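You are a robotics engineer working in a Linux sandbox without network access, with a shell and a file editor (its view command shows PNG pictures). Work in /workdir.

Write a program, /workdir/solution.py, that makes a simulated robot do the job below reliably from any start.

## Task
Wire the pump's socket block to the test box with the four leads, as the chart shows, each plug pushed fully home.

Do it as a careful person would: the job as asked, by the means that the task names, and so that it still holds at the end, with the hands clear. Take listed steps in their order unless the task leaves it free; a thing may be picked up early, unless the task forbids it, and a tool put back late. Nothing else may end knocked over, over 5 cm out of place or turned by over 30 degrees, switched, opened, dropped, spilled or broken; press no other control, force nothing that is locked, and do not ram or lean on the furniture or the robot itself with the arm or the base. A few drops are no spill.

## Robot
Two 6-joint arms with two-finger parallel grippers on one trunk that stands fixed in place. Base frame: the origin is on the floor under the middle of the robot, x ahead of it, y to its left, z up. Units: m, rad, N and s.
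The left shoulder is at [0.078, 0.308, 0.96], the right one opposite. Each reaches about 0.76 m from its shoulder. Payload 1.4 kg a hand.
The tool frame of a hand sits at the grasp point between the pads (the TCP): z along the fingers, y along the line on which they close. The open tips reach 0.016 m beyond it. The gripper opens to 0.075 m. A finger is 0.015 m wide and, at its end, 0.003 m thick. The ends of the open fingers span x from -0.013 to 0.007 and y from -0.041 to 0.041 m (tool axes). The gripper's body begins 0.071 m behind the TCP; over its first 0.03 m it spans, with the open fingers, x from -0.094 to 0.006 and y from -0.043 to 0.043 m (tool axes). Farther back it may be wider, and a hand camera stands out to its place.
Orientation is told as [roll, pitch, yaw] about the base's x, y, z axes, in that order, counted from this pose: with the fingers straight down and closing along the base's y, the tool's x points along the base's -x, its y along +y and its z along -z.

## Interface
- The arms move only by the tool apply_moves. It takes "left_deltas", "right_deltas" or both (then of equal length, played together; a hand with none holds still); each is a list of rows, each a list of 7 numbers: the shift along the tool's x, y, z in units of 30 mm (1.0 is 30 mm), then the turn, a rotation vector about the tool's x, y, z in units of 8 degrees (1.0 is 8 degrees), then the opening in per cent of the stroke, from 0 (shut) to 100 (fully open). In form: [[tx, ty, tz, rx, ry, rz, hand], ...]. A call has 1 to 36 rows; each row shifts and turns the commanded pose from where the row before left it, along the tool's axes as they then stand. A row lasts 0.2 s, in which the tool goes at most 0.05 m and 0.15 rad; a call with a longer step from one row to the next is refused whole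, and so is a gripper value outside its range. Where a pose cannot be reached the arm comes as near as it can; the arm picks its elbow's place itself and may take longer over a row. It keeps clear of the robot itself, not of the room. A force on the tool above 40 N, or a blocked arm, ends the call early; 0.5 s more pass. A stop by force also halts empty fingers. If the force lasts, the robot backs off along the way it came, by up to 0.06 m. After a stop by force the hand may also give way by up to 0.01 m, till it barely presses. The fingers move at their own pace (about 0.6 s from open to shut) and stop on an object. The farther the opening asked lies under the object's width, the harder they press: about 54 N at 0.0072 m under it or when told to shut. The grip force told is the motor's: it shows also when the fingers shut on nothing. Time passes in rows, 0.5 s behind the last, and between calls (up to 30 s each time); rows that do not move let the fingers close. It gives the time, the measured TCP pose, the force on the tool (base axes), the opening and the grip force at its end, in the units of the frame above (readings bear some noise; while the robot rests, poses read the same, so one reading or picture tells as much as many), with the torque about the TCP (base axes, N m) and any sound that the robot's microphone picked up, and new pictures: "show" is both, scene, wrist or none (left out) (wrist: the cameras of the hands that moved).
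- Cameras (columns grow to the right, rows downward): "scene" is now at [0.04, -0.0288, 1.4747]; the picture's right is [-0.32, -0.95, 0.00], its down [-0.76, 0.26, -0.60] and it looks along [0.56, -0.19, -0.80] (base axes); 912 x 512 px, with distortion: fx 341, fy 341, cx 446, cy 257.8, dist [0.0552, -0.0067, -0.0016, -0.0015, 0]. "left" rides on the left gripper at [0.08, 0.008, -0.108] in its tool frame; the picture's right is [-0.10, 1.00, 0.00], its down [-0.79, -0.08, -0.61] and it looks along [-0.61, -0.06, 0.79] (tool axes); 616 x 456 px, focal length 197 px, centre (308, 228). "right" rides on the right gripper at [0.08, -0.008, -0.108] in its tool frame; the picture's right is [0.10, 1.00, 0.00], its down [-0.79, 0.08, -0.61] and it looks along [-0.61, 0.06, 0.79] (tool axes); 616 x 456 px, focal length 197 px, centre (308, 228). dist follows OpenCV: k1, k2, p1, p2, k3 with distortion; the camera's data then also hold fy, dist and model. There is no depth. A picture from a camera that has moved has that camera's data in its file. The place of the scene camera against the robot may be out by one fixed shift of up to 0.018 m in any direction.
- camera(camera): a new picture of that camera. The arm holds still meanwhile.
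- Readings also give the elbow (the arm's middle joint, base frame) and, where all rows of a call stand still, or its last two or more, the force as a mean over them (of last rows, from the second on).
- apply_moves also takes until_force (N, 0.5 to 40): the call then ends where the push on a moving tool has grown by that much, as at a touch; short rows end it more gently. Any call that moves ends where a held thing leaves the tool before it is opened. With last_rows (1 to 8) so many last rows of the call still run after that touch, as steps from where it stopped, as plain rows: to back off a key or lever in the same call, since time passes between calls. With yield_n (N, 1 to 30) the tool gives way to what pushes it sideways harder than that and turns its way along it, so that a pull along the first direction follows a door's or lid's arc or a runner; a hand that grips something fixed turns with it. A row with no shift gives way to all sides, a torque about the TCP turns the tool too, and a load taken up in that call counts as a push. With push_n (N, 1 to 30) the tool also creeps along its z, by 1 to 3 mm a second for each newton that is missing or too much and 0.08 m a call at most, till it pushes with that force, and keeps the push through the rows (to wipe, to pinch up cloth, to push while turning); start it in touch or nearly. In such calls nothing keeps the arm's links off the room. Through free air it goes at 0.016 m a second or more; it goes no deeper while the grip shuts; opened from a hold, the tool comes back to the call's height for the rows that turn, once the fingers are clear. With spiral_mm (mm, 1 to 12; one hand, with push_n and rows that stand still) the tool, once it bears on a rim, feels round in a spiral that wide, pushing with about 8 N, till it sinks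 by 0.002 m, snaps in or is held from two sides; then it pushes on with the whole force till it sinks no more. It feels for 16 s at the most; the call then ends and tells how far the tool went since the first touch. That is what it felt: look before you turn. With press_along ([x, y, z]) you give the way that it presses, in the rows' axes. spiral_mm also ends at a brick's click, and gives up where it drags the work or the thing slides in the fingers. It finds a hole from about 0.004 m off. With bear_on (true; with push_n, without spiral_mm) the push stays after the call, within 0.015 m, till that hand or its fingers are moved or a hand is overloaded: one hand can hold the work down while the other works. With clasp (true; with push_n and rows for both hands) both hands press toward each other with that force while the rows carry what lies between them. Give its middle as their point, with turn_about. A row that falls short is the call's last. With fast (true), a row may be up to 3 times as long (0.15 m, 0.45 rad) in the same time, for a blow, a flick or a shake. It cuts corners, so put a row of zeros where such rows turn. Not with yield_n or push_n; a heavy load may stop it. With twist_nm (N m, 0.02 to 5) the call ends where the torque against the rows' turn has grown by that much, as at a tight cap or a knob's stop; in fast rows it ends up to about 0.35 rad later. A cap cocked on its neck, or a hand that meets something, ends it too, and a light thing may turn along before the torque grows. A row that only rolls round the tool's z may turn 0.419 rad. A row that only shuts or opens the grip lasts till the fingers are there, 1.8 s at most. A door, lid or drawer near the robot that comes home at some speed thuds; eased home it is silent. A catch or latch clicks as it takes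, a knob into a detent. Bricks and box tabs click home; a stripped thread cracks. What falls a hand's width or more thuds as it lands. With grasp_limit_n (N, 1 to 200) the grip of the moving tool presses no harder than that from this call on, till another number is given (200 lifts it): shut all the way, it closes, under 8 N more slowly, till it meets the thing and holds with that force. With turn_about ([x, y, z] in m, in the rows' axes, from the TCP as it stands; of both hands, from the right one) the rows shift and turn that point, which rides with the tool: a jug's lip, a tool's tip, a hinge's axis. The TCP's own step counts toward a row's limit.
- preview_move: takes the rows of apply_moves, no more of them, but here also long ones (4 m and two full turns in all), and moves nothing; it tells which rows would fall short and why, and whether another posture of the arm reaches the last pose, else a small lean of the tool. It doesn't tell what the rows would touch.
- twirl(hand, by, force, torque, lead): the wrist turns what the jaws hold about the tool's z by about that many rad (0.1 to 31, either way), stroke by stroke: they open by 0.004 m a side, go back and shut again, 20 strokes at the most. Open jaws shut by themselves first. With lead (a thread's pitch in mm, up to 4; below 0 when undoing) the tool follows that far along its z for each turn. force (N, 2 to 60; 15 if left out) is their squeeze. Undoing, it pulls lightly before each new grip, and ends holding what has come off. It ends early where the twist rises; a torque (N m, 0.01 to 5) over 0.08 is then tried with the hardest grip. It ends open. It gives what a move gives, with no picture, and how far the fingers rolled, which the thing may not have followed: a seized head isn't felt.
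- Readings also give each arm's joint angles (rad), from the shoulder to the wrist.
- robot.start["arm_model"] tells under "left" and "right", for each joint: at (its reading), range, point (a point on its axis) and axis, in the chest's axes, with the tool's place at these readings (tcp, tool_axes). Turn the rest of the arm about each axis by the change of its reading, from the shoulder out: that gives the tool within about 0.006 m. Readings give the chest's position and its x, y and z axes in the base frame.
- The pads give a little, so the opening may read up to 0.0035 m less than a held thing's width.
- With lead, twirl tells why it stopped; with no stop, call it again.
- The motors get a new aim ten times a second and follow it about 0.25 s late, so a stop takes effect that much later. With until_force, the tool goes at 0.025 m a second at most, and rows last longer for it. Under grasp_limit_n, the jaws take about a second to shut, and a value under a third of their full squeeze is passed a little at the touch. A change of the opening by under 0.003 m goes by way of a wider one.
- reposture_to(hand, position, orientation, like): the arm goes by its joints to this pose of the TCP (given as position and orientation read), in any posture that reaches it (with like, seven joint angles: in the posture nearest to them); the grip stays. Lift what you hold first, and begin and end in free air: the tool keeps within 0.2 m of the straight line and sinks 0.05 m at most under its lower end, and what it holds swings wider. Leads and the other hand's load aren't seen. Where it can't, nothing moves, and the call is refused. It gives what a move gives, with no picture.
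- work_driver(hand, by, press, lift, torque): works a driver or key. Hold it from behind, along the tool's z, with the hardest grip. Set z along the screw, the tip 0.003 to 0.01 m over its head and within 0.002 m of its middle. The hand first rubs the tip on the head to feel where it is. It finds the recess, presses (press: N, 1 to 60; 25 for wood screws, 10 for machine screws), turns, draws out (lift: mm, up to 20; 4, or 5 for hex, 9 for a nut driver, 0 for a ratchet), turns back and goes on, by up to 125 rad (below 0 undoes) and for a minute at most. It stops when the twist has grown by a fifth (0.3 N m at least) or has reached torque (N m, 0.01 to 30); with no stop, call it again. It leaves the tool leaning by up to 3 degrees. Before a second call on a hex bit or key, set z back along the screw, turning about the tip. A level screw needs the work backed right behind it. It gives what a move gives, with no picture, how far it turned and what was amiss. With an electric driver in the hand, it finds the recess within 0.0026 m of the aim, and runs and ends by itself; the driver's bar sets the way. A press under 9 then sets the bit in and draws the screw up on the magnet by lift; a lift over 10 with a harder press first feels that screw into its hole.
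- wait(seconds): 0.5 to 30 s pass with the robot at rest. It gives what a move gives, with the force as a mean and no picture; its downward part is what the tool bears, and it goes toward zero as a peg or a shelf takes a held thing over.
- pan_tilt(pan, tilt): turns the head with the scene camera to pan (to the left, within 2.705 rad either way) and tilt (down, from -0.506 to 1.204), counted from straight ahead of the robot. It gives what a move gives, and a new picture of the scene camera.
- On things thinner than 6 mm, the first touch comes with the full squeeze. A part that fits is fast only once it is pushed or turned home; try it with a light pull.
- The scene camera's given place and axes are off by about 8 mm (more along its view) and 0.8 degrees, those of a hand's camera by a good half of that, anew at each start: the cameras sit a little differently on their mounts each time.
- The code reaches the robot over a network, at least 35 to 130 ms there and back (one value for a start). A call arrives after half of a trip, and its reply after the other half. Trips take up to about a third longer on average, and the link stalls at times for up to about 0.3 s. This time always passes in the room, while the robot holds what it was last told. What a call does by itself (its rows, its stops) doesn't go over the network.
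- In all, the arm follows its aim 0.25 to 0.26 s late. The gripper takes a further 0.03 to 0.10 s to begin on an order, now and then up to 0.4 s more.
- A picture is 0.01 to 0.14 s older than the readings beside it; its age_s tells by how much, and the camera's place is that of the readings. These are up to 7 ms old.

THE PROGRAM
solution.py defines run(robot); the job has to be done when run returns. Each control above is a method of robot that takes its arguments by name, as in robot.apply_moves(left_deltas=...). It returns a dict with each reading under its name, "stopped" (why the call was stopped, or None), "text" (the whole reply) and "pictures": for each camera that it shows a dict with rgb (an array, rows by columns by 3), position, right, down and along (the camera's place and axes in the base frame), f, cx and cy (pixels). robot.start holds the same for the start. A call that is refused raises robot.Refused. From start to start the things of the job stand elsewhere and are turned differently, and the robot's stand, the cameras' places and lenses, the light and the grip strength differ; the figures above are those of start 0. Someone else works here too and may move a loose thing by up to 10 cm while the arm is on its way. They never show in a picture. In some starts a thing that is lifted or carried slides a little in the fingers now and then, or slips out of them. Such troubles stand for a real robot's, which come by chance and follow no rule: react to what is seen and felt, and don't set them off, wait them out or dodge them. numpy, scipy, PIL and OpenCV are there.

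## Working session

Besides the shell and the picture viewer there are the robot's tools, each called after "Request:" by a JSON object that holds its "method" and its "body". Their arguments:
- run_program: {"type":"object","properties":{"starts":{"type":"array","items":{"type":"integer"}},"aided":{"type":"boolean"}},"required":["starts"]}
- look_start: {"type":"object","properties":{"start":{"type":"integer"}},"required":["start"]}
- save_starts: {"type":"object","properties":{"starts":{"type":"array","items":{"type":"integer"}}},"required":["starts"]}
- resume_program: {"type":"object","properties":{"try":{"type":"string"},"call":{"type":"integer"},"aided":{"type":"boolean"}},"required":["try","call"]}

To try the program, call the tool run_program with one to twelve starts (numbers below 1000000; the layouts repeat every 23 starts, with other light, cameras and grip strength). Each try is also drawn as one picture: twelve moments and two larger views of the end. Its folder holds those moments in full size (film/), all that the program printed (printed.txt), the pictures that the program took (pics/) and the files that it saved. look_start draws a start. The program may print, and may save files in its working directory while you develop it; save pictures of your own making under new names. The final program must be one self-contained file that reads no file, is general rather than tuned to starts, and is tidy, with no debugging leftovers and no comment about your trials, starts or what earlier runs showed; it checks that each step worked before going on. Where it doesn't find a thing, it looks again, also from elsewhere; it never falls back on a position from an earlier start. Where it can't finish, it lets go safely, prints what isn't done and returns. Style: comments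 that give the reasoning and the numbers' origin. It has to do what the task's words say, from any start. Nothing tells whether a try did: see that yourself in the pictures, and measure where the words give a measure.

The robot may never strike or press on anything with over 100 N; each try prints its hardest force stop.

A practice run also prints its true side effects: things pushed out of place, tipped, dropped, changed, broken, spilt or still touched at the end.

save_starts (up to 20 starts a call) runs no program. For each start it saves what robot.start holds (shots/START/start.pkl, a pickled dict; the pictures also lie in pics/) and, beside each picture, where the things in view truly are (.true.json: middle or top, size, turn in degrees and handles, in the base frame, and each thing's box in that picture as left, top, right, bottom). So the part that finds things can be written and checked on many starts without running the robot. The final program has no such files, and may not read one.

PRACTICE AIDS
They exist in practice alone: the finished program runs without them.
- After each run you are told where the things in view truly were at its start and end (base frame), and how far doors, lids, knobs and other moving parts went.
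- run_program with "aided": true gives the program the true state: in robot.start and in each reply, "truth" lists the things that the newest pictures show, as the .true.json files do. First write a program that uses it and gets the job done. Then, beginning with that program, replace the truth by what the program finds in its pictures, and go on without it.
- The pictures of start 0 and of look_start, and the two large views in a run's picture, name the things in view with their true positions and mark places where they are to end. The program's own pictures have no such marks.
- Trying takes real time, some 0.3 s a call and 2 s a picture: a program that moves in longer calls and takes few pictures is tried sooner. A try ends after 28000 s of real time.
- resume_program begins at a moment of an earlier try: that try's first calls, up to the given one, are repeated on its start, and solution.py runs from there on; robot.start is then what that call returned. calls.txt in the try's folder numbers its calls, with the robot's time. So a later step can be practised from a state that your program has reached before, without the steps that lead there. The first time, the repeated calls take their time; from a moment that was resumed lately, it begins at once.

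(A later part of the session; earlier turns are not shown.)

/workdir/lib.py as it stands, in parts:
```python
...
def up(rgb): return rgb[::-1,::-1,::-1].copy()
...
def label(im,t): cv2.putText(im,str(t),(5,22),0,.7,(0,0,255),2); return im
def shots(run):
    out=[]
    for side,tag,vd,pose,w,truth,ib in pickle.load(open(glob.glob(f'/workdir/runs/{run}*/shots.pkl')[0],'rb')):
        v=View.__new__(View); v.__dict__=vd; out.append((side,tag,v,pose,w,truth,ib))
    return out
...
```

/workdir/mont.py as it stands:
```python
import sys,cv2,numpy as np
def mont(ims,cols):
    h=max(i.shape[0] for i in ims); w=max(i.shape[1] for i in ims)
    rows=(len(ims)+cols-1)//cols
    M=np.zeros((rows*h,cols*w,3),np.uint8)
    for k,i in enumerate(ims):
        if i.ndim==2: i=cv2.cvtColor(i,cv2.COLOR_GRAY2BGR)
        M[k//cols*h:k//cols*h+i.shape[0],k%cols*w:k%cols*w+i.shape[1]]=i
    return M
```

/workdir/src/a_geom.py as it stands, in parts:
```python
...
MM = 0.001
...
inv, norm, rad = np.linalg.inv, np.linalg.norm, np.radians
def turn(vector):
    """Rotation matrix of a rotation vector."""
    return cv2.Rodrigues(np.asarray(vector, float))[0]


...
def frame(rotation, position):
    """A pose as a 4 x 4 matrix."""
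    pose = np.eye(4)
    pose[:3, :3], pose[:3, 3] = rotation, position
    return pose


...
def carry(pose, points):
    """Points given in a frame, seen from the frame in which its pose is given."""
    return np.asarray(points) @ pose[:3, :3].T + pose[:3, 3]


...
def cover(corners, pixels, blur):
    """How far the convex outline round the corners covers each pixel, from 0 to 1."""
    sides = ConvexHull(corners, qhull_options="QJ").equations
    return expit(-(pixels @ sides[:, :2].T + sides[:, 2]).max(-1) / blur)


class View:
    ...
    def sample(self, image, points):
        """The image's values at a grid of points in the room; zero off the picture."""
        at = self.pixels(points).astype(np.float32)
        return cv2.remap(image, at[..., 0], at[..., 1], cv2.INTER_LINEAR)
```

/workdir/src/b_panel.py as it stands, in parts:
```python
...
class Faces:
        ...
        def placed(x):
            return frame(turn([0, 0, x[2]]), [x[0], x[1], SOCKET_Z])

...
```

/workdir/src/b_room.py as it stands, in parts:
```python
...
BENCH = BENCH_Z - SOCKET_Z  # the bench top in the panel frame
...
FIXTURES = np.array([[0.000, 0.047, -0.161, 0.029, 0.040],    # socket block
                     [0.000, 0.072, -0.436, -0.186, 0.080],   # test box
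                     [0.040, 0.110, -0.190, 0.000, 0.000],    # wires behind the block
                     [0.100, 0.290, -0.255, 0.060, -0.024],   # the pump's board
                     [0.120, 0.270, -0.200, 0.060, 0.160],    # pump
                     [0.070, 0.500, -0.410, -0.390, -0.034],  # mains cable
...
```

```bash
cd /workdir
cat > t17.py <<'EOF'
from lib import *
ims=[]; plot=np.zeros((900,900,3),np.uint8)
for run in ('014_start2','014_start4','014_start7','014_start8','014_start14','014_start33'):
    S=shots(run)
    for side in ('left','right'):
        s=[x for x in S if x[0]==side]; 
        for x in (s[0],s[-1]):
            v=x[2]; im=cv2.GaussianBlur(v.rgb.astype(np.float32),(0,0),.7)
            low=im[:200].reshape(-1,3); m=(low[:,1]>1.25*low[:,0])&(low[:,1]>1.1*low[:,2])
            tab=np.median(low[m],0); p=im/tab
            d=np.stack([p[...,0]-p[...,1],p[...,2]-p[...,1]],-1)/(p.mean(-1,keepdims=True)+.15)
            q=d[:230].reshape(-1,2); c=v.rgb[:230].reshape(-1,3)
            ij=np.clip((np.c_[q[:,0],-q[:,1]]*250+[300,500]).astype(int),0,899); plot[ij[:,1],ij[:,0]]=np.clip(c[:,::-1]*1.5,0,255)
            if x is s[0]: print(run,side,tab)
            if side=='left':
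                g=np.clip((p[...,1]-(p[...,0]+p[...,2])/2)/(p.mean(-1)+.3)*400+60,0,255).astype(np.uint8)
                ims.append(np.hstack([up(v.rgb)[200:,130:490],cv2.cvtColor(g[::-1,::-1].copy(),cv2.COLOR_GRAY2BGR)[200:,130:490]]))
for r in (.5,1,1.5,2): cv2.circle(plot,(300,500),int(r*250),(255,255,255))
cv2.imwrite('v/a.png',mont(ims,2)); cv2.imwrite('v/b.png',plot)
EOF
python3 t17.py
```

```text
014_start2 left [55.02 84.91 65.13]
014_start2 right [58.71 91.49 70.14]
014_start4 left [ 61.02 101.05  82.82]
014_start4 right [ 61.68 102.72  86.47]
014_start7 left [59.45 89.4  63.56]
014_start7 right [55.34 85.98 62.73]
014_start8 left [55.13 84.8  62.56]
014_start8 right [56.33 85.79 64.84]
014_start14 left [57.92 93.55 74.06]
014_start14 right [47.33 75.27 58.61]
014_start33 left [54.28 86.68 66.39]
014_start33 right [ 63.71 101.45  77.81]
```

View /workdir/v/a.png

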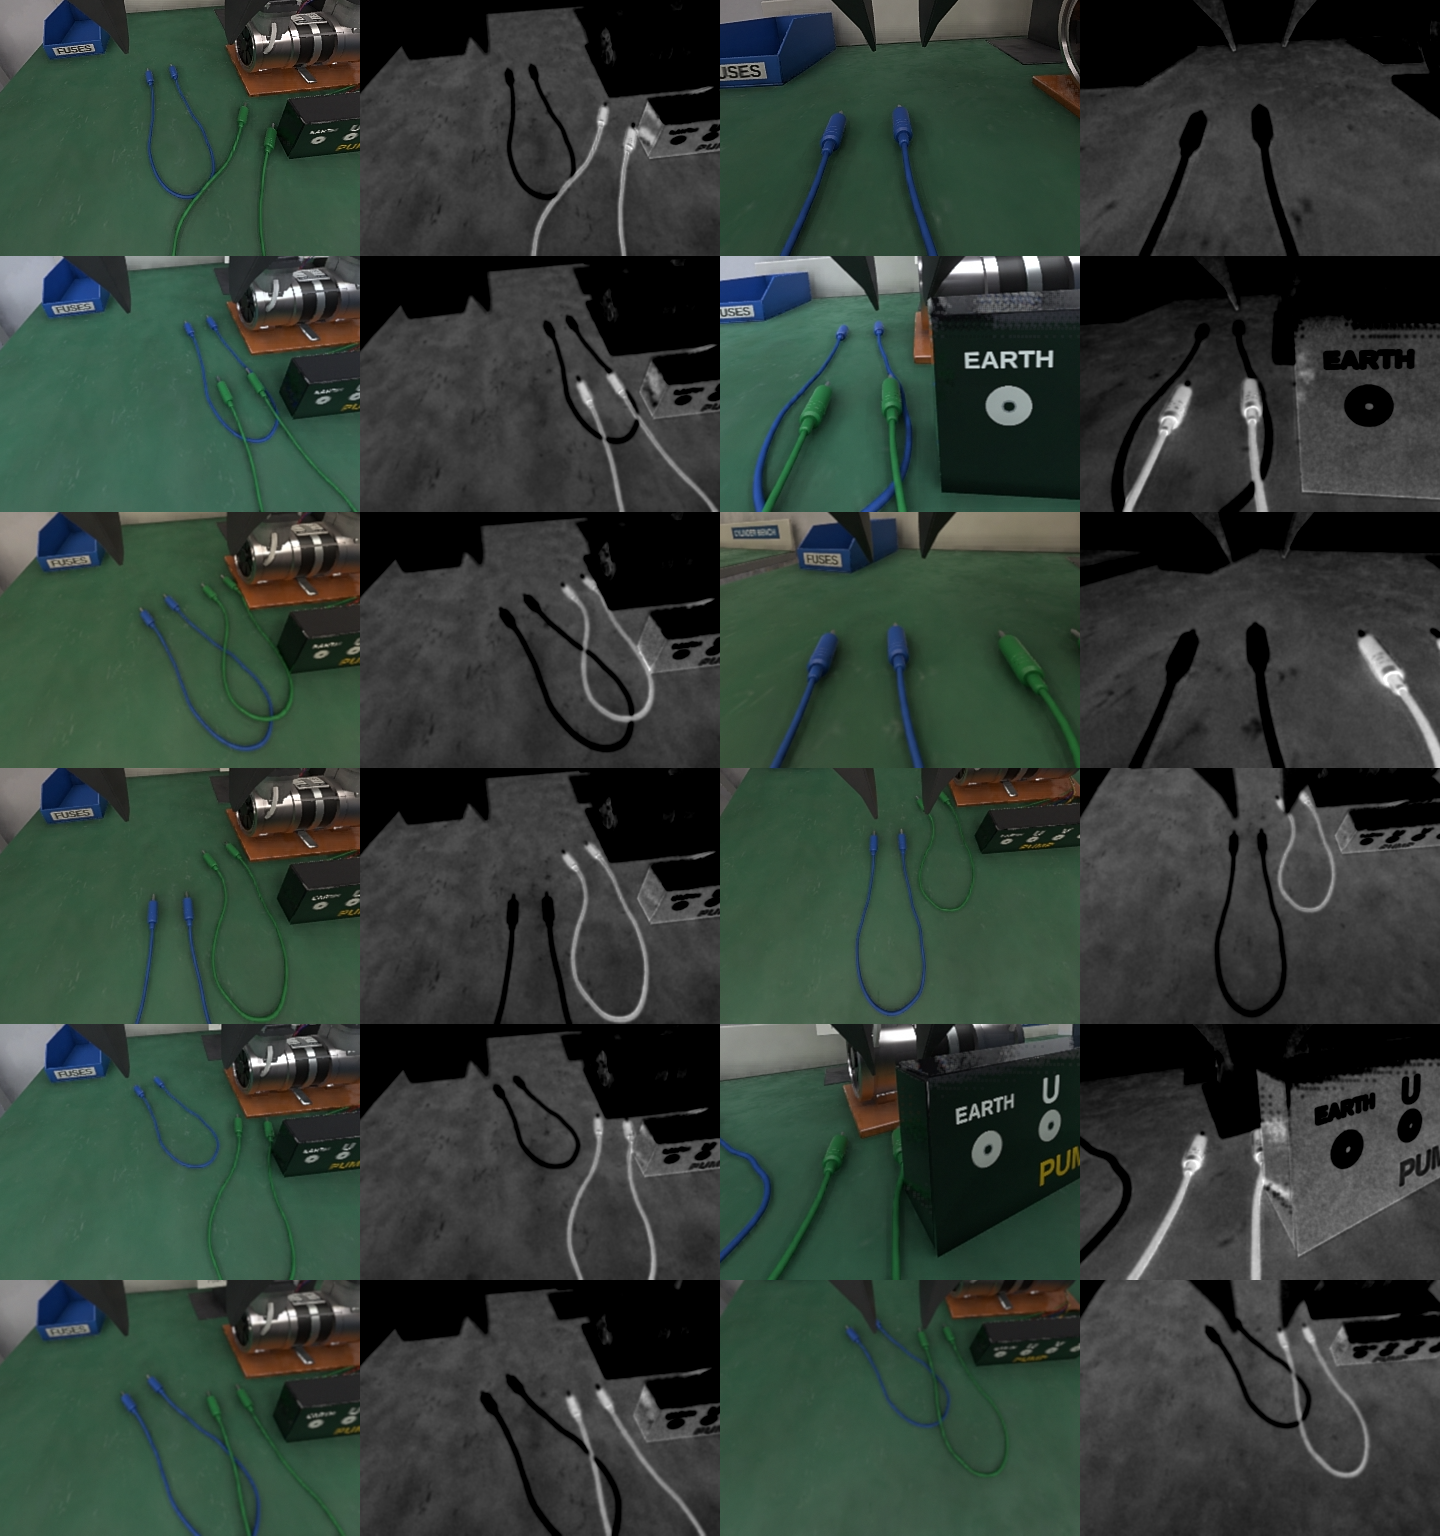

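View /workdir/v/b.png

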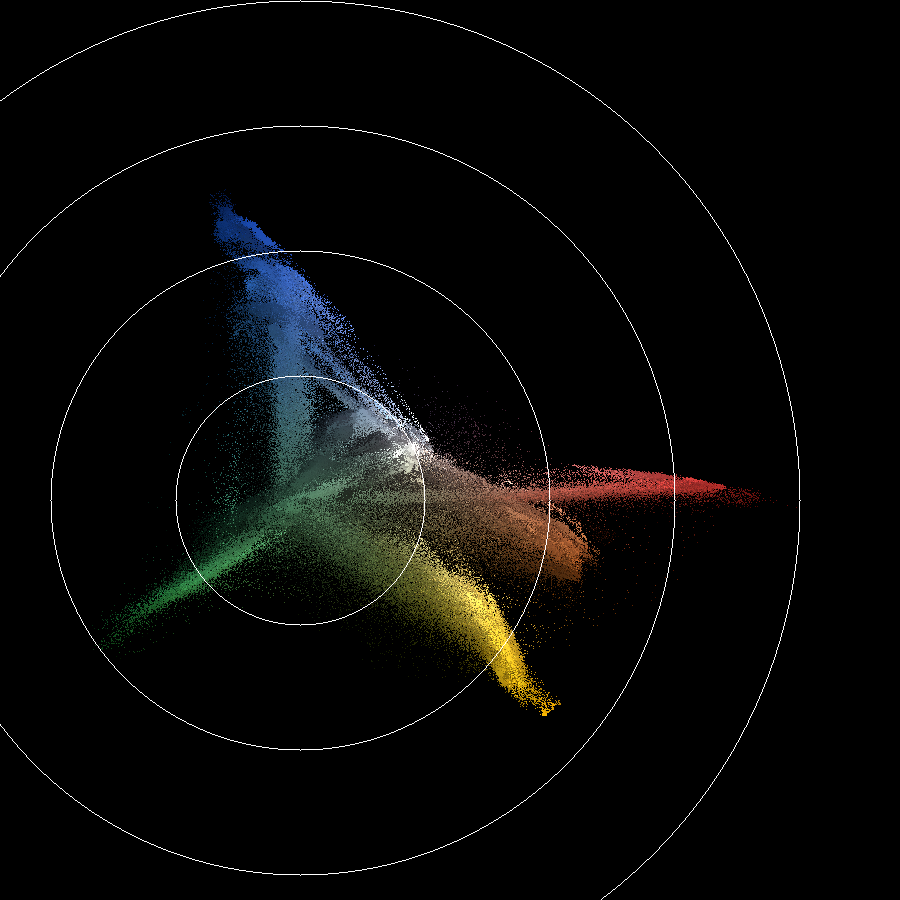

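```bash
cd /workdir && cat > src/c_leads.py <<'EOF'


# ---------------------------------------------------------------- seeing the leads
# Each colour as it differs from the bench: direction (deg), its tolerance (deg) and strength in
# the plane of (red - green, blue - green), after dividing by the bench's own colour.
TINTS = {"red": (2, 16, 1.3), "yellow": (-35, 22, 0.8), "blue": (93, 35, 0.8), "green": (-148, 40, 0.36)}
# A plug along its own x, from the barrel's middle: barrel, sleeve, first bit of cable (from, to, radius).
PLUG_PARTS = np.array([[-18, 18, 7], [-28, -18, 3.75], [-36, -28, 2.25]]) * MM
PLUG_RADIUS, PLUG_TIP, CABLE_RADIUS = 0.007, 0.034, 0.0023
CELL, MAP_CORNER, MAP_SHAPE = 0.0015, np.array([-0.25, -0.90]), (400, 940)


def along(heading):
    return np.stack(np.broadcast_arrays(np.cos(heading), np.sin(heading), 0.0), -1)


def lying(x, y, heading, radius=PLUG_RADIUS):
    """The pose of a plug or a piece of cable that lies on the bench."""
    return frame(turn([0, 0, heading]), [x, y, BENCH + radius])


def heading_of(pose):
    return np.arctan2(-pose[0, 1], pose[1, 1])


def plug_cover(view, pose, pixels, blur):
    ring = np.array([[0, np.cos(a), np.sin(a)] for a in np.arange(12) * np.pi / 6])
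    parts = [np.r_[ring * radius + [back, 0, 0], ring * radius + [front, 0, 0]] for back, front, radius in PLUG_PARTS]
    return np.max([cover(view.pixels(carry(pose, part)), pixels, blur) for part in parts], axis=0)


def plug_stencils():
    """For every 15 degrees of heading, a kernel that favours a barrel with a cable behind and nothing around."""
    rows, columns = (np.indices((61, 61)) - 30) * CELL / MM
    for heading in rad(np.arange(0, 360, 15)):
        x = rows * np.cos(heading) + columns * np.sin(heading)
        y = np.abs(columns * np.cos(heading) - rows * np.sin(heading))
        zones = [(1.0, (np.abs(x) < 17) & (y > 2.5) & (y < 6.5)), (0.3, (x > -40) & (x < -22) & (y < 2.5)),
                 (-0.4, (np.abs(x) < 20) & (y > 12) & (y < 16)), (-0.3, (x > 28) & (x < 42) & (y < 7))]
        yield heading, sum(weight * zone / zone.sum() for weight, zone in zones).astype(np.float32)


class Sight:
    """What a picture shows of the leads: for each colour an image from 0 to 1, and the same as a map of the bench."""

    def __init__(self, view):
        self.view = view
        rgb = cv2.GaussianBlur(view.rgb.astype(np.float32), (0, 0), 0.7)
        red, green, blue = rgb.transpose(2, 0, 1)
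        bench = np.median(rgb[(green > 1.25 * red) & (green > 1.1 * blue) & (green > 45)], axis=0)
        red, green, blue = (rgb / bench).transpose(2, 0, 1)
        chroma = (red - green + 1j * (blue - green)) / ((red + green + blue) / 3 + 0.15)
        self.images = {}
        for colour, (direction, tolerance, strength) in TINTS.items():
            astray = np.angle(chroma * np.exp(-1j * rad(direction))) / rad(tolerance)
            self.images[colour] = (np.clip(np.abs(chroma) / strength, 0, 1) * np.clip(1.4 * (1 - astray ** 2), 0, 1)).astype(np.float32)
        # The dark faces mirror the bench in the green lead's tint, but are far dimmer.
        self.images["green"] *= np.clip((green - 0.35) / 0.2, 0, 1)
        rows, columns = np.indices(MAP_SHAPE)
        grid = np.dstack([MAP_CORNER[0] + rows * CELL, MAP_CORNER[1] + columns * CELL, np.full(MAP_SHAPE, BENCH + 0.005)])
        open_to_view = np.uint8(norm(grid - view.pose[:3, 3], axis=2) < 0.55)
        eye = view.pose[:3, 3]
        for box in FIXTURES[FIXTURES[:, 4] > BENCH + 0.015]:
            foot = np.array([[x, y] for x in box[:2] for y in box[2:4]])
            shade = eye[:2] + (foot - eye[:2]) * (eye[2] - BENCH - 0.005) / max(eye[2] - box[4], 0.003)
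            cells = (np.r_[foot, shade] - MAP_CORNER)[:, ::-1] / CELL
            cv2.fillConvexPoly(open_to_view, cv2.convexHull(cells.round().astype(np.int32)), 0)
        self.maps = {colour: view.sample(image, grid) * open_to_view for colour, image in self.images.items()}

    def at(self, colour, points):
        """The map's values at a two-dimensional array of points."""
        cells = ((points[..., :2] - MAP_CORNER) / CELL).astype(np.float32)
        return cv2.remap(self.maps[colour], cells[..., 1], cells[..., 0], cv2.INTER_LINEAR)

    def fit(self, colour, placed, spread):
        """Fits a plug's outline to the picture. placed(x) is its pose, spread that of x round zero.

        Returns x and how much of the outline and the colour near it agree, from 0 to 1.
        """
        x, image = np.zeros(len(spread)), self.images[colour]
        for blur in (1.5, 0.6):
            middle = self.view.pixels(placed(x)[:3, 3]).round().astype(int)
            pixels = np.mgrid[-70:71, -70:71].reshape(2, -1).T + middle
            pixels = pixels[((pixels >= 0) & (pixels < image.shape[::-1])).all(1)]
            pixels = pixels[plug_cover(self.view, placed(x), pixels, blur + 1) > 0.05] if len(pixels) else pixels
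            if len(pixels) < 30:
                return x, 0.0
            seen = image[pixels[:, 1], pixels[:, 0]]

            def misfit(x):
                return np.r_[plug_cover(self.view, placed(x * spread), pixels, blur) - seen, 0.5 * x]

            x = least_squares(misfit, x / spread + 1e-3, diff_step=None, max_nfev=8, xtol=1e-3).x * spread
        model = plug_cover(self.view, placed(x), pixels, blur)
        return x, np.minimum(model, seen).sum() / np.maximum(model, seen).sum()

    def plugs(self, colour):
        """The plugs of a colour that lie on the bench, as (agreement, pose), the clearest first."""
        scores = np.array([cv2.filter2D(self.maps[colour], -1, stencil) for _, stencil in STENCILS])
        best, found = scores.max(0), []
        for _ in range(4):
            row, column = np.unravel_index(np.argmax(best), MAP_SHAPE)
            if best[row, column] < 0.5:
                break
            first = np.r_[MAP_CORNER + CELL * np.array([row, column]), STENCILS[scores[:, row, column].argmax()][0]]
            step, agreement = self.fit(colour, lambda x: lying(*(first + x)), np.array([0.005, 0.005, 0.3]))
            pose = lying(*(first + step))
            if all(norm(pose[:3, 3] - other[:3, 3]) > 0.011 for _, other in found):
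                found.append((agreement, pose))
            hull = carry(pose, [[x, y, 0] for x in (-0.035, 0.03) for y in (-0.009, 0.009)])[:, :2]
            cv2.fillConvexPoly(best, cv2.convexHull(((hull - MAP_CORNER)[:, ::-1] / CELL).round().astype(np.int32)), 0)
            cv2.circle(best, (int(column), int(row)), 5, 0, -1)
        return sorted(found, key=lambda item: -item[0])

    def trace(self, colour, plug):
        """Poses every 10 mm along the cable from a plug's sleeve on, each with its x toward that plug."""
        point, heading, line = carry(plug, [-0.028, 0, 0]), heading_of(plug) + np.pi, []
        turns = rad(np.arange(-45, 46, 3))
        for _ in range(38):
            rays = point + np.linspace(0.004, 0.022, 7)[:, None, None] * along(heading + turns)
            strength = self.at(colour, rays).mean(0) * (1 - 0.25 * turns ** 2)
            if strength.max() < 0.18:
                break
            weights = np.maximum(strength - 0.85 * strength.max(), 0)
            heading += turns @ weights / weights.sum()
            point = point + 0.01 * along(heading)
            line.append(lying(*point[:2], heading + np.pi, CABLE_RADIUS))
        return line


STENCILS = list(plug_stencils())
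EOF
cat > t18.py <<'EOF'
from lib import *
ims=[]; T0=time.time(); n=0
for run in ('014_start2','014_start4','014_start7','014_start8','014_start14','014_start33'):
    for side,tag,v,pose,w,truth,ib in shots(run):
        S=Sight(v); im=cv2.resize(v.rgb,None,fx=2,fy=2,interpolation=cv2.INTER_CUBIC); out=''; n+=1
        for c in TINTS:
            tr=[(np.array(t['centre'])-[.4955,ib[1,3],.7845],rad(t['yaw']+90)) for t in truth if t['name']==c+' plug']
            for a,p in S.plugs(c):
                e=''
                if tr:
                    cc,h=min(tr,key=lambda t:norm(t[0]-p[:3,3])); d=(cc-.008*along(h)-p[:3,3])*1000; e=f'({d[0]:.0f},{d[1]:.0f},{(np.degrees(h-heading_of(p))+180)%360-180:.0f})'
                line=S.trace(c,p)
                out+=f' {c[0]}{a:.2f}{e}n{len(line)}'
                px=lambda q:((v.pixels(q)+.5)*2*16).astype(np.int32)
                cv2.polylines(im,[px(carry(p,[[-.018,0,0],[.034,0,0]]))],False,(255,255,255) if a>.55 else (255,0,255),1,cv2.LINE_AA,4)
                if a>.55:
                    for q in line: cv2.circle(im,tuple(px(q[:3,3])),24,(0,0,0),-1,cv2.LINE_AA,4)
        print(run[9:],side[0],tag[0],out)
        if tag=='survey' and abs(pose[0,3])<.02: ims.append(label(up(im)[380:,260:980].copy(),run+side))
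print((time.time()-T0)/n)
cv2.imwrite('v/a.png',mont(ims,3))
EOF
python3 t18.py
```

```text
2 l s  b0.81(-11,8,0)n21 b0.80(-10,8,1)n17 b0.49(10,12,180)n2 b0.48(11,11,180)n2 g0.76(-10,5,1)n10 g0.71(-10,6,1)n17 g0.50(17,-11,-177)n3 g0.50(13,-13,-177)n3
2 l s  b0.81(-6,7,-0)n21 b0.78(-6,7,1)n17 b0.52(13,11,-180)n2 g0.63(-7,5,-0)n38 g0.63(2,0,-1)n38 g0.51(30,-17,-175)n11 g0.49(15,-11,-178)n7
2 l s  g0.73(-2,2,-4)n38 g0.58(-8,10,158)n0 g0.53(18,-68,14)n38
2 l h  b0.83(-3,7,1)n15 b0.83(-6,8,0)n8 b0.55(19,14,178)n3 g0.83(-6,4,1)n4 g0.80(-5,4,1)n5 g0.49(42,-32,-166)n6 g0.47(20,-19,-175)n3
2 l h  b0.85(-18,6,2)n5 b0.85(-17,6,1)n5 b0.64(-141,-124,-152)n0
2 l h  b0.86(-16,5,1)n5 b0.85(-16,6,-0)n5 b0.60(-138,-123,-143)n1
2 r s  r0.83(-5,17,1)n16 r0.82(-5,17,0)n21 r0.47(16,7,-177)n2 r0.47(17,8,179)n2 y0.75(-5,16,1)n38 y0.73(-6,16,0)n38
2 r s  r0.84(3,15,2)n38 r0.54(20,8,-178)n2 r0.40(36,1,-179)n4 y0.77(3,15,-1)n15 y0.52(21,16,179)n2 y0.45(214,35,-85)n10
2 r h  r0.89(-7,20,1)n6 r0.88(-7,22,3)n5 r0.47(19,9,-175)n3 y0.90(-7,16,-1)n10 y0.88(-8,17,-0)n13
2 r h  r0.91(-9,20,0)n6 r0.89(-9,19,-0)n7 r0.77(-19,25,5)n7 y0.91(-11,15,-1)n14 y0.88(-11,15,-2)n11
2 r h  y0.87(-12,17,1)n4 y0.85(-9,16,0)n5 y0.77(-20,16,2)n6 y0.44(23,16,-178)n4
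4 l s  b0.81(-6,1,1)n9 b0.79(-5,2,-0)n28 b0.47(-115,-216,63)n3 g0.75(-8,0,-1)n9 g0.74(-6,-1,1)n12 g0.50(21,5,179)n3 g0.41(101,30,162)n11
4 l s  b0.80(0,-4,-0)n9 b0.78(-0,-3,-0)n24 g0.62(-2,-3,-2)n38 g0.58(0,-8,-7)n38 g0.51(24,2,178)n35 g0.50(95,21,170)n10
4 l s  b0.77(2,-6,-1)n9 b0.55(19,-2,-180)n2 g0.71(0,-7,-1)n38 g0.48(101,0,-165)n5 g0.48(100,23,166)n11 g0.46(160,4,179)n11
4 l h  b0.80(5,-3,2)n8 b0.77(6,-1,0)n27 b0.52(-85,-311,-51)n17 b0.49(-106,-207,-144)n4 g0.81(-6,-4,-0)n4 g0.79(-5,-7,-0)n5 g0.46(48,6,172)n5 g0.40(36,-1,-172)n4
4 l h  b0.77(-2,1,-1)n17 b0.57(-79,-270,-92)n12 b0.51(-81,-283,-87)n13 g0.78(-11,-2,1)n3 g0.77(-10,-5,0)n4 g0.46(21,5,179)n3 g0.40(30,4,175)n4
4 r s  r0.83(-9,7,-0)n38 r0.83(-9,8,1)n38 y0.73(-7,4,-1)n38 y0.71(-6,4,0)n38 y0.51(16,8,179)n2 y0.50(18,7,180)n3
4 r s  y0.65(20,10,7)n34 y0.52(107,87,-10)n35 y0.52(50,10,-175)n4 y0.50(142,96,176)n4 g0.34(168,51,-165)n2 g0.34(189,41,-142)n5 g0.33(128,47,-5)n6
4 r h  r0.90(-13,11,1)n12 r0.89(-13,9,-0)n16 y0.89(-10,4,-1)n8 y0.86(-11,3,-2)n8
7 l s  b0.80(-9,6,-0)n38 b0.80(-10,7,-0)n38 b0.45(12,20,180)n2 g0.67(-7,6,-1)n35 g0.51(18,16,-176)n3 g0.46(152,-8,-154)n17
7 l s  b0.82(-4,4,-0)n38 b0.80(-6,5,-1)n38 b0.48(16,17,179)n2 g0.57(-1,4,-1)n33 g0.54(167,68,65)n32 g0.47(23,14,-177)n9
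7 l s  b0.84(-5,2,-1)n26 b0.56(10,11,179)n2 g0.55(170,67,67)n11 g0.51(93,13,9)n21 g0.50(167,-8,-167)n1 g0.46(183,3,159)n4
7 l h  b0.87(-16,4,0)n5 b0.85(-15,4,1)n5 b0.56(-178,-223,-61)n13 b0.55(-209,-132,-119)n1 g0.82(-18,4,-1)n2 g0.66(-1,15,173)n2
7 l h  b0.86(-15,4,1)n4 b0.85(-17,4,-0)n3 b0.56(-212,-134,-123)n1 g0.82(-15,4,-1)n2 g0.69(-26,2,16)n4 g0.54(14,13,-173)n3
7 r s  r0.68(-5,3,-2)n7 r0.65(-8,7,4)n4 r0.46(23,12,179)n4 y0.71(-6,4,-0)n11 y0.70(-6,5,0)n14 y0.53(22,18,-178)n3 y0.49(30,22,179)n4
7 r s  r0.69(3,7,-1)n38 r0.54(-1,15,-158)n1 y0.60n36 y0.59n36 y0.51n25 y0.48n22
7 r h  r0.81(-10,3,1)n4 r0.79(-8,0,-1)n5 r0.39(27,13,178)n5 y0.86(-12,-1,0)n15 y0.85(-12,-4,1)n13
7 r h  r0.84(-12,1,1)n3 r0.80(-11,-1,-0)n3 r0.42(20,18,178)n4 r0.39(24,11,178)n5 y0.84(-13,-6,-1)n13 y0.81(-12,-3,-0)n15
7 r h  y0.85(-8,1,-0)n4 y0.85(-7,3,0)n3 y0.46(21,17,178)n3 y0.44(23,20,177)n4
7 r h  y0.85(-10,-1,-1)n4 y0.85(-10,1,-0)n3 y0.45(21,18,176)n3 y0.42(24,18,179)n4
8 l s  b0.84(-15,4,1)n8 b0.82(-16,5,0)n8 b0.43(15,3,-179)n2 b0.42(14,4,-179)n2 g0.71(-13,4,5)n38 g0.69(-11,3,1)n38 g0.53(14,11,-172)n3
8 l s  b0.83(-16,4,1)n38 b0.81(-17,4,0)n38 b0.45(9,3,-178)n2 b0.45(8,4,-179)n2 g0.57(-15,3,6)n0 g0.53(-11,4,2)n38 g0.47(13,11,-173)n38
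8 l s  b0.84(-14,2,1)n38 b0.80(-15,3,1)n38 b0.46(12,1,-178)n2 b0.45(11,2,-179)n2 g0.57(-10,1,3)n38 g0.54(-8,2,1)n38 g0.47(17,9,-172)n12
8 l h  b0.84(-15,3,1)n38 b0.81(-16,3,0)n38 b0.47(10,2,-178)n2 b0.46(10,2,-179)n2 g0.62(-8,5,9)n38 g0.57(33,11,26)n38 g0.49(49,15,20)n36 g0.48(-16,-5,19)n38
8 l h  b0.83(-13,2,1)n38 b0.80(-15,2,1)n38 b0.46(12,1,-178)n2 b0.45(11,2,-179)n2 g0.63(-5,4,10)n38 g0.58(35,11,27)n38 g0.51(49,14,20)n36 g0.48(-14,-5,19)n38
8 l h  b0.83(-14,0,1)n38 b0.80(-15,0,1)n38 b0.46(12,-1,-178)n2 b0.45(11,-0,-179)n2 g0.63(-6,2,8)n38 g0.57(35,9,27)n38 g0.48(-14,-7,20)n38
8 r s  r0.83(-11,14,0)n38 r0.81(-11,14,0)n38 y0.78(-8,15,-1)n15 y0.73(-9,16,-4)n16 y0.48(20,6,173)n3 y0.43(134,-25,147)n16
8 r s  r0.82(-2,13,-0)n1 r0.65(12,16,179)n2 y0.76(3,10,-5)n4 y0.52(25,4,173)n3 y0.44(141,48,-27)n19 y0.43(176,44,175)n7
14 l s  b0.81(-9,4,-1)n38 b0.80(-8,4,-1)n38 g0.63(-13,2,5)n16 g0.62(-9,3,1)n17 g0.55(45,-24,1)n9 g0.49(32,-13,-172)n8
14 l s  b0.80(-4,4,-1)n38 b0.79(-6,4,-1)n38 g0.57(-8,1,8)n38 g0.55(47,-25,-0)n38 g0.54(31,-13,10)n38 g0.53(58,-29,-162)n33
14 l s  g0.67(0,1,1)n37 g0.52(95,-56,20)n28 g0.52(146,-82,179)n6
14 l h  b0.83(-3,7,-2)n8 b0.80(1,6,-0)n20 b0.70(-111,-88,-161)n0 g0.77(-6,1,0)n4 g0.45(39,-18,-170)n5 g0.44(58,-26,-178)n5
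14 r s  r0.81(-8,5,0)n38 r0.81(-7,5,1)n38 r0.50(13,-3,-178)n2 y0.74(-8,0,-1)n38 y0.73(-7,1,1)n38 y0.53(69,40,-13)n38 y0.48(17,11,-180)n3
14 r s  r0.74(2,7,1)n30 r0.55(18,0,-178)n0 r0.43(32,-6,-178)n2 r0.38(181,-113,-95)n23 y0.73(1,6,3)n4 y0.50(150,82,17)n15 y0.49(21,13,180)n2
14 r h  r0.90(-21,8,-1)n10 r0.89(-21,12,0)n9 y0.89(-18,-3,-2)n5 y0.75(-31,-9,5)n7 y0.41(22,16,175)n5
14 r h  r0.93(-16,9,1)n12 r0.74(-29,15,-3)n14 r0.58(6,-2,-175)n4 y0.88(-13,-2,0)n7 y0.87(-14,-0,0)n7
14 r h  r0.91(-16,10,3)n2 r0.91(-15,8,-1)n13 r0.75(-26,15,4)n3 y0.87(-12,-1,-1)n7 y0.85(-12,-4,-1)n8 y0.51(12,9,177)n3
33 l s  b0.83(-10,-6,-0)n15 b0.83(-9,-5,0)n21 b0.48(13,10,-179)n2 g0.70(-8,-5,-0)n13 g0.68(-9,-5,-1)n11 g0.55(20,-1,179)n3 g0.47(105,-1,-169)n11
33 l s  b0.80(-9,-7,0)n12 b0.67(0,-0,-0)n27 b0.47(10,7,-180)n2 g0.59(-8,-6,-1)n38 g0.57(-7,-6,-1)n38 g0.56(18,-2,178)n4
33 l s  b0.79(-5,-8,-1)n38 b0.68(6,0,1)n38 b0.46(15,6,-180)n2 g0.59(-5,-7,-1)n38 g0.56(23,-3,177)n30 g0.56(-3,-7,-1)n38
33 l h  b0.81(-6,-6,-1)n28 b0.61(10,7,3)n38 b0.46(15,9,179)n2 g0.58(-6,-5,-2)n38 g0.57(-4,-6,-2)n38 g0.55(21,-1,177)n3
33 l h  b0.81(-7,-4,-0)n38 b0.60(9,9,3)n38 b0.47(13,11,179)n2 g0.59(-5,-3,-1)n38 g0.58(-7,-3,-2)n38 g0.55(21,1,178)n3
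33 l h  b0.80(-7,-6,-0)n28 b0.59(10,7,2)n38 b0.47(13,8,179)n2 g0.55(-7,-5,-2)n38 g0.55(-5,-5,-2)n38 g0.54(21,-1,177)n3
33 r s  r0.82(-11,5,0)n38 r0.81(-11,4,-0)n38 y0.79(-6,5,0)n3 y0.78(-5,5,1)n3 y0.45(27,12,178)n3 y0.45(27,10,-175)n3
33 r s  r0.80(-2,7,0)n2 r0.57(13,18,-180)n1 y0.77(1,6,1)n38 y0.77(-0,6,1)n38 y0.46(28,10,-177)n2 g0.37(128,49,-5)n6 g0.32(180,48,-154)n5 g0.32(199,30,-124)n7
33 r h  r0.78(-5,3,-178)n4 r0.75(-19,-3,8)n38 y0.86(-5,3,0)n5 y0.86(-4,3,1)n4 y0.45(28,11,178)n3 y0.37(35,13,177)n4
33 r h  r0.76(-16,3,-179)n3 r0.74(-20,-1,4)n38 r0.70(-10,4,-177)n5 y0.86(-7,4,1)n4 y0.85(-7,4,-1)n5 y0.40(31,13,178)n4 y0.38(35,15,176)n4
5.2664132034569455
```

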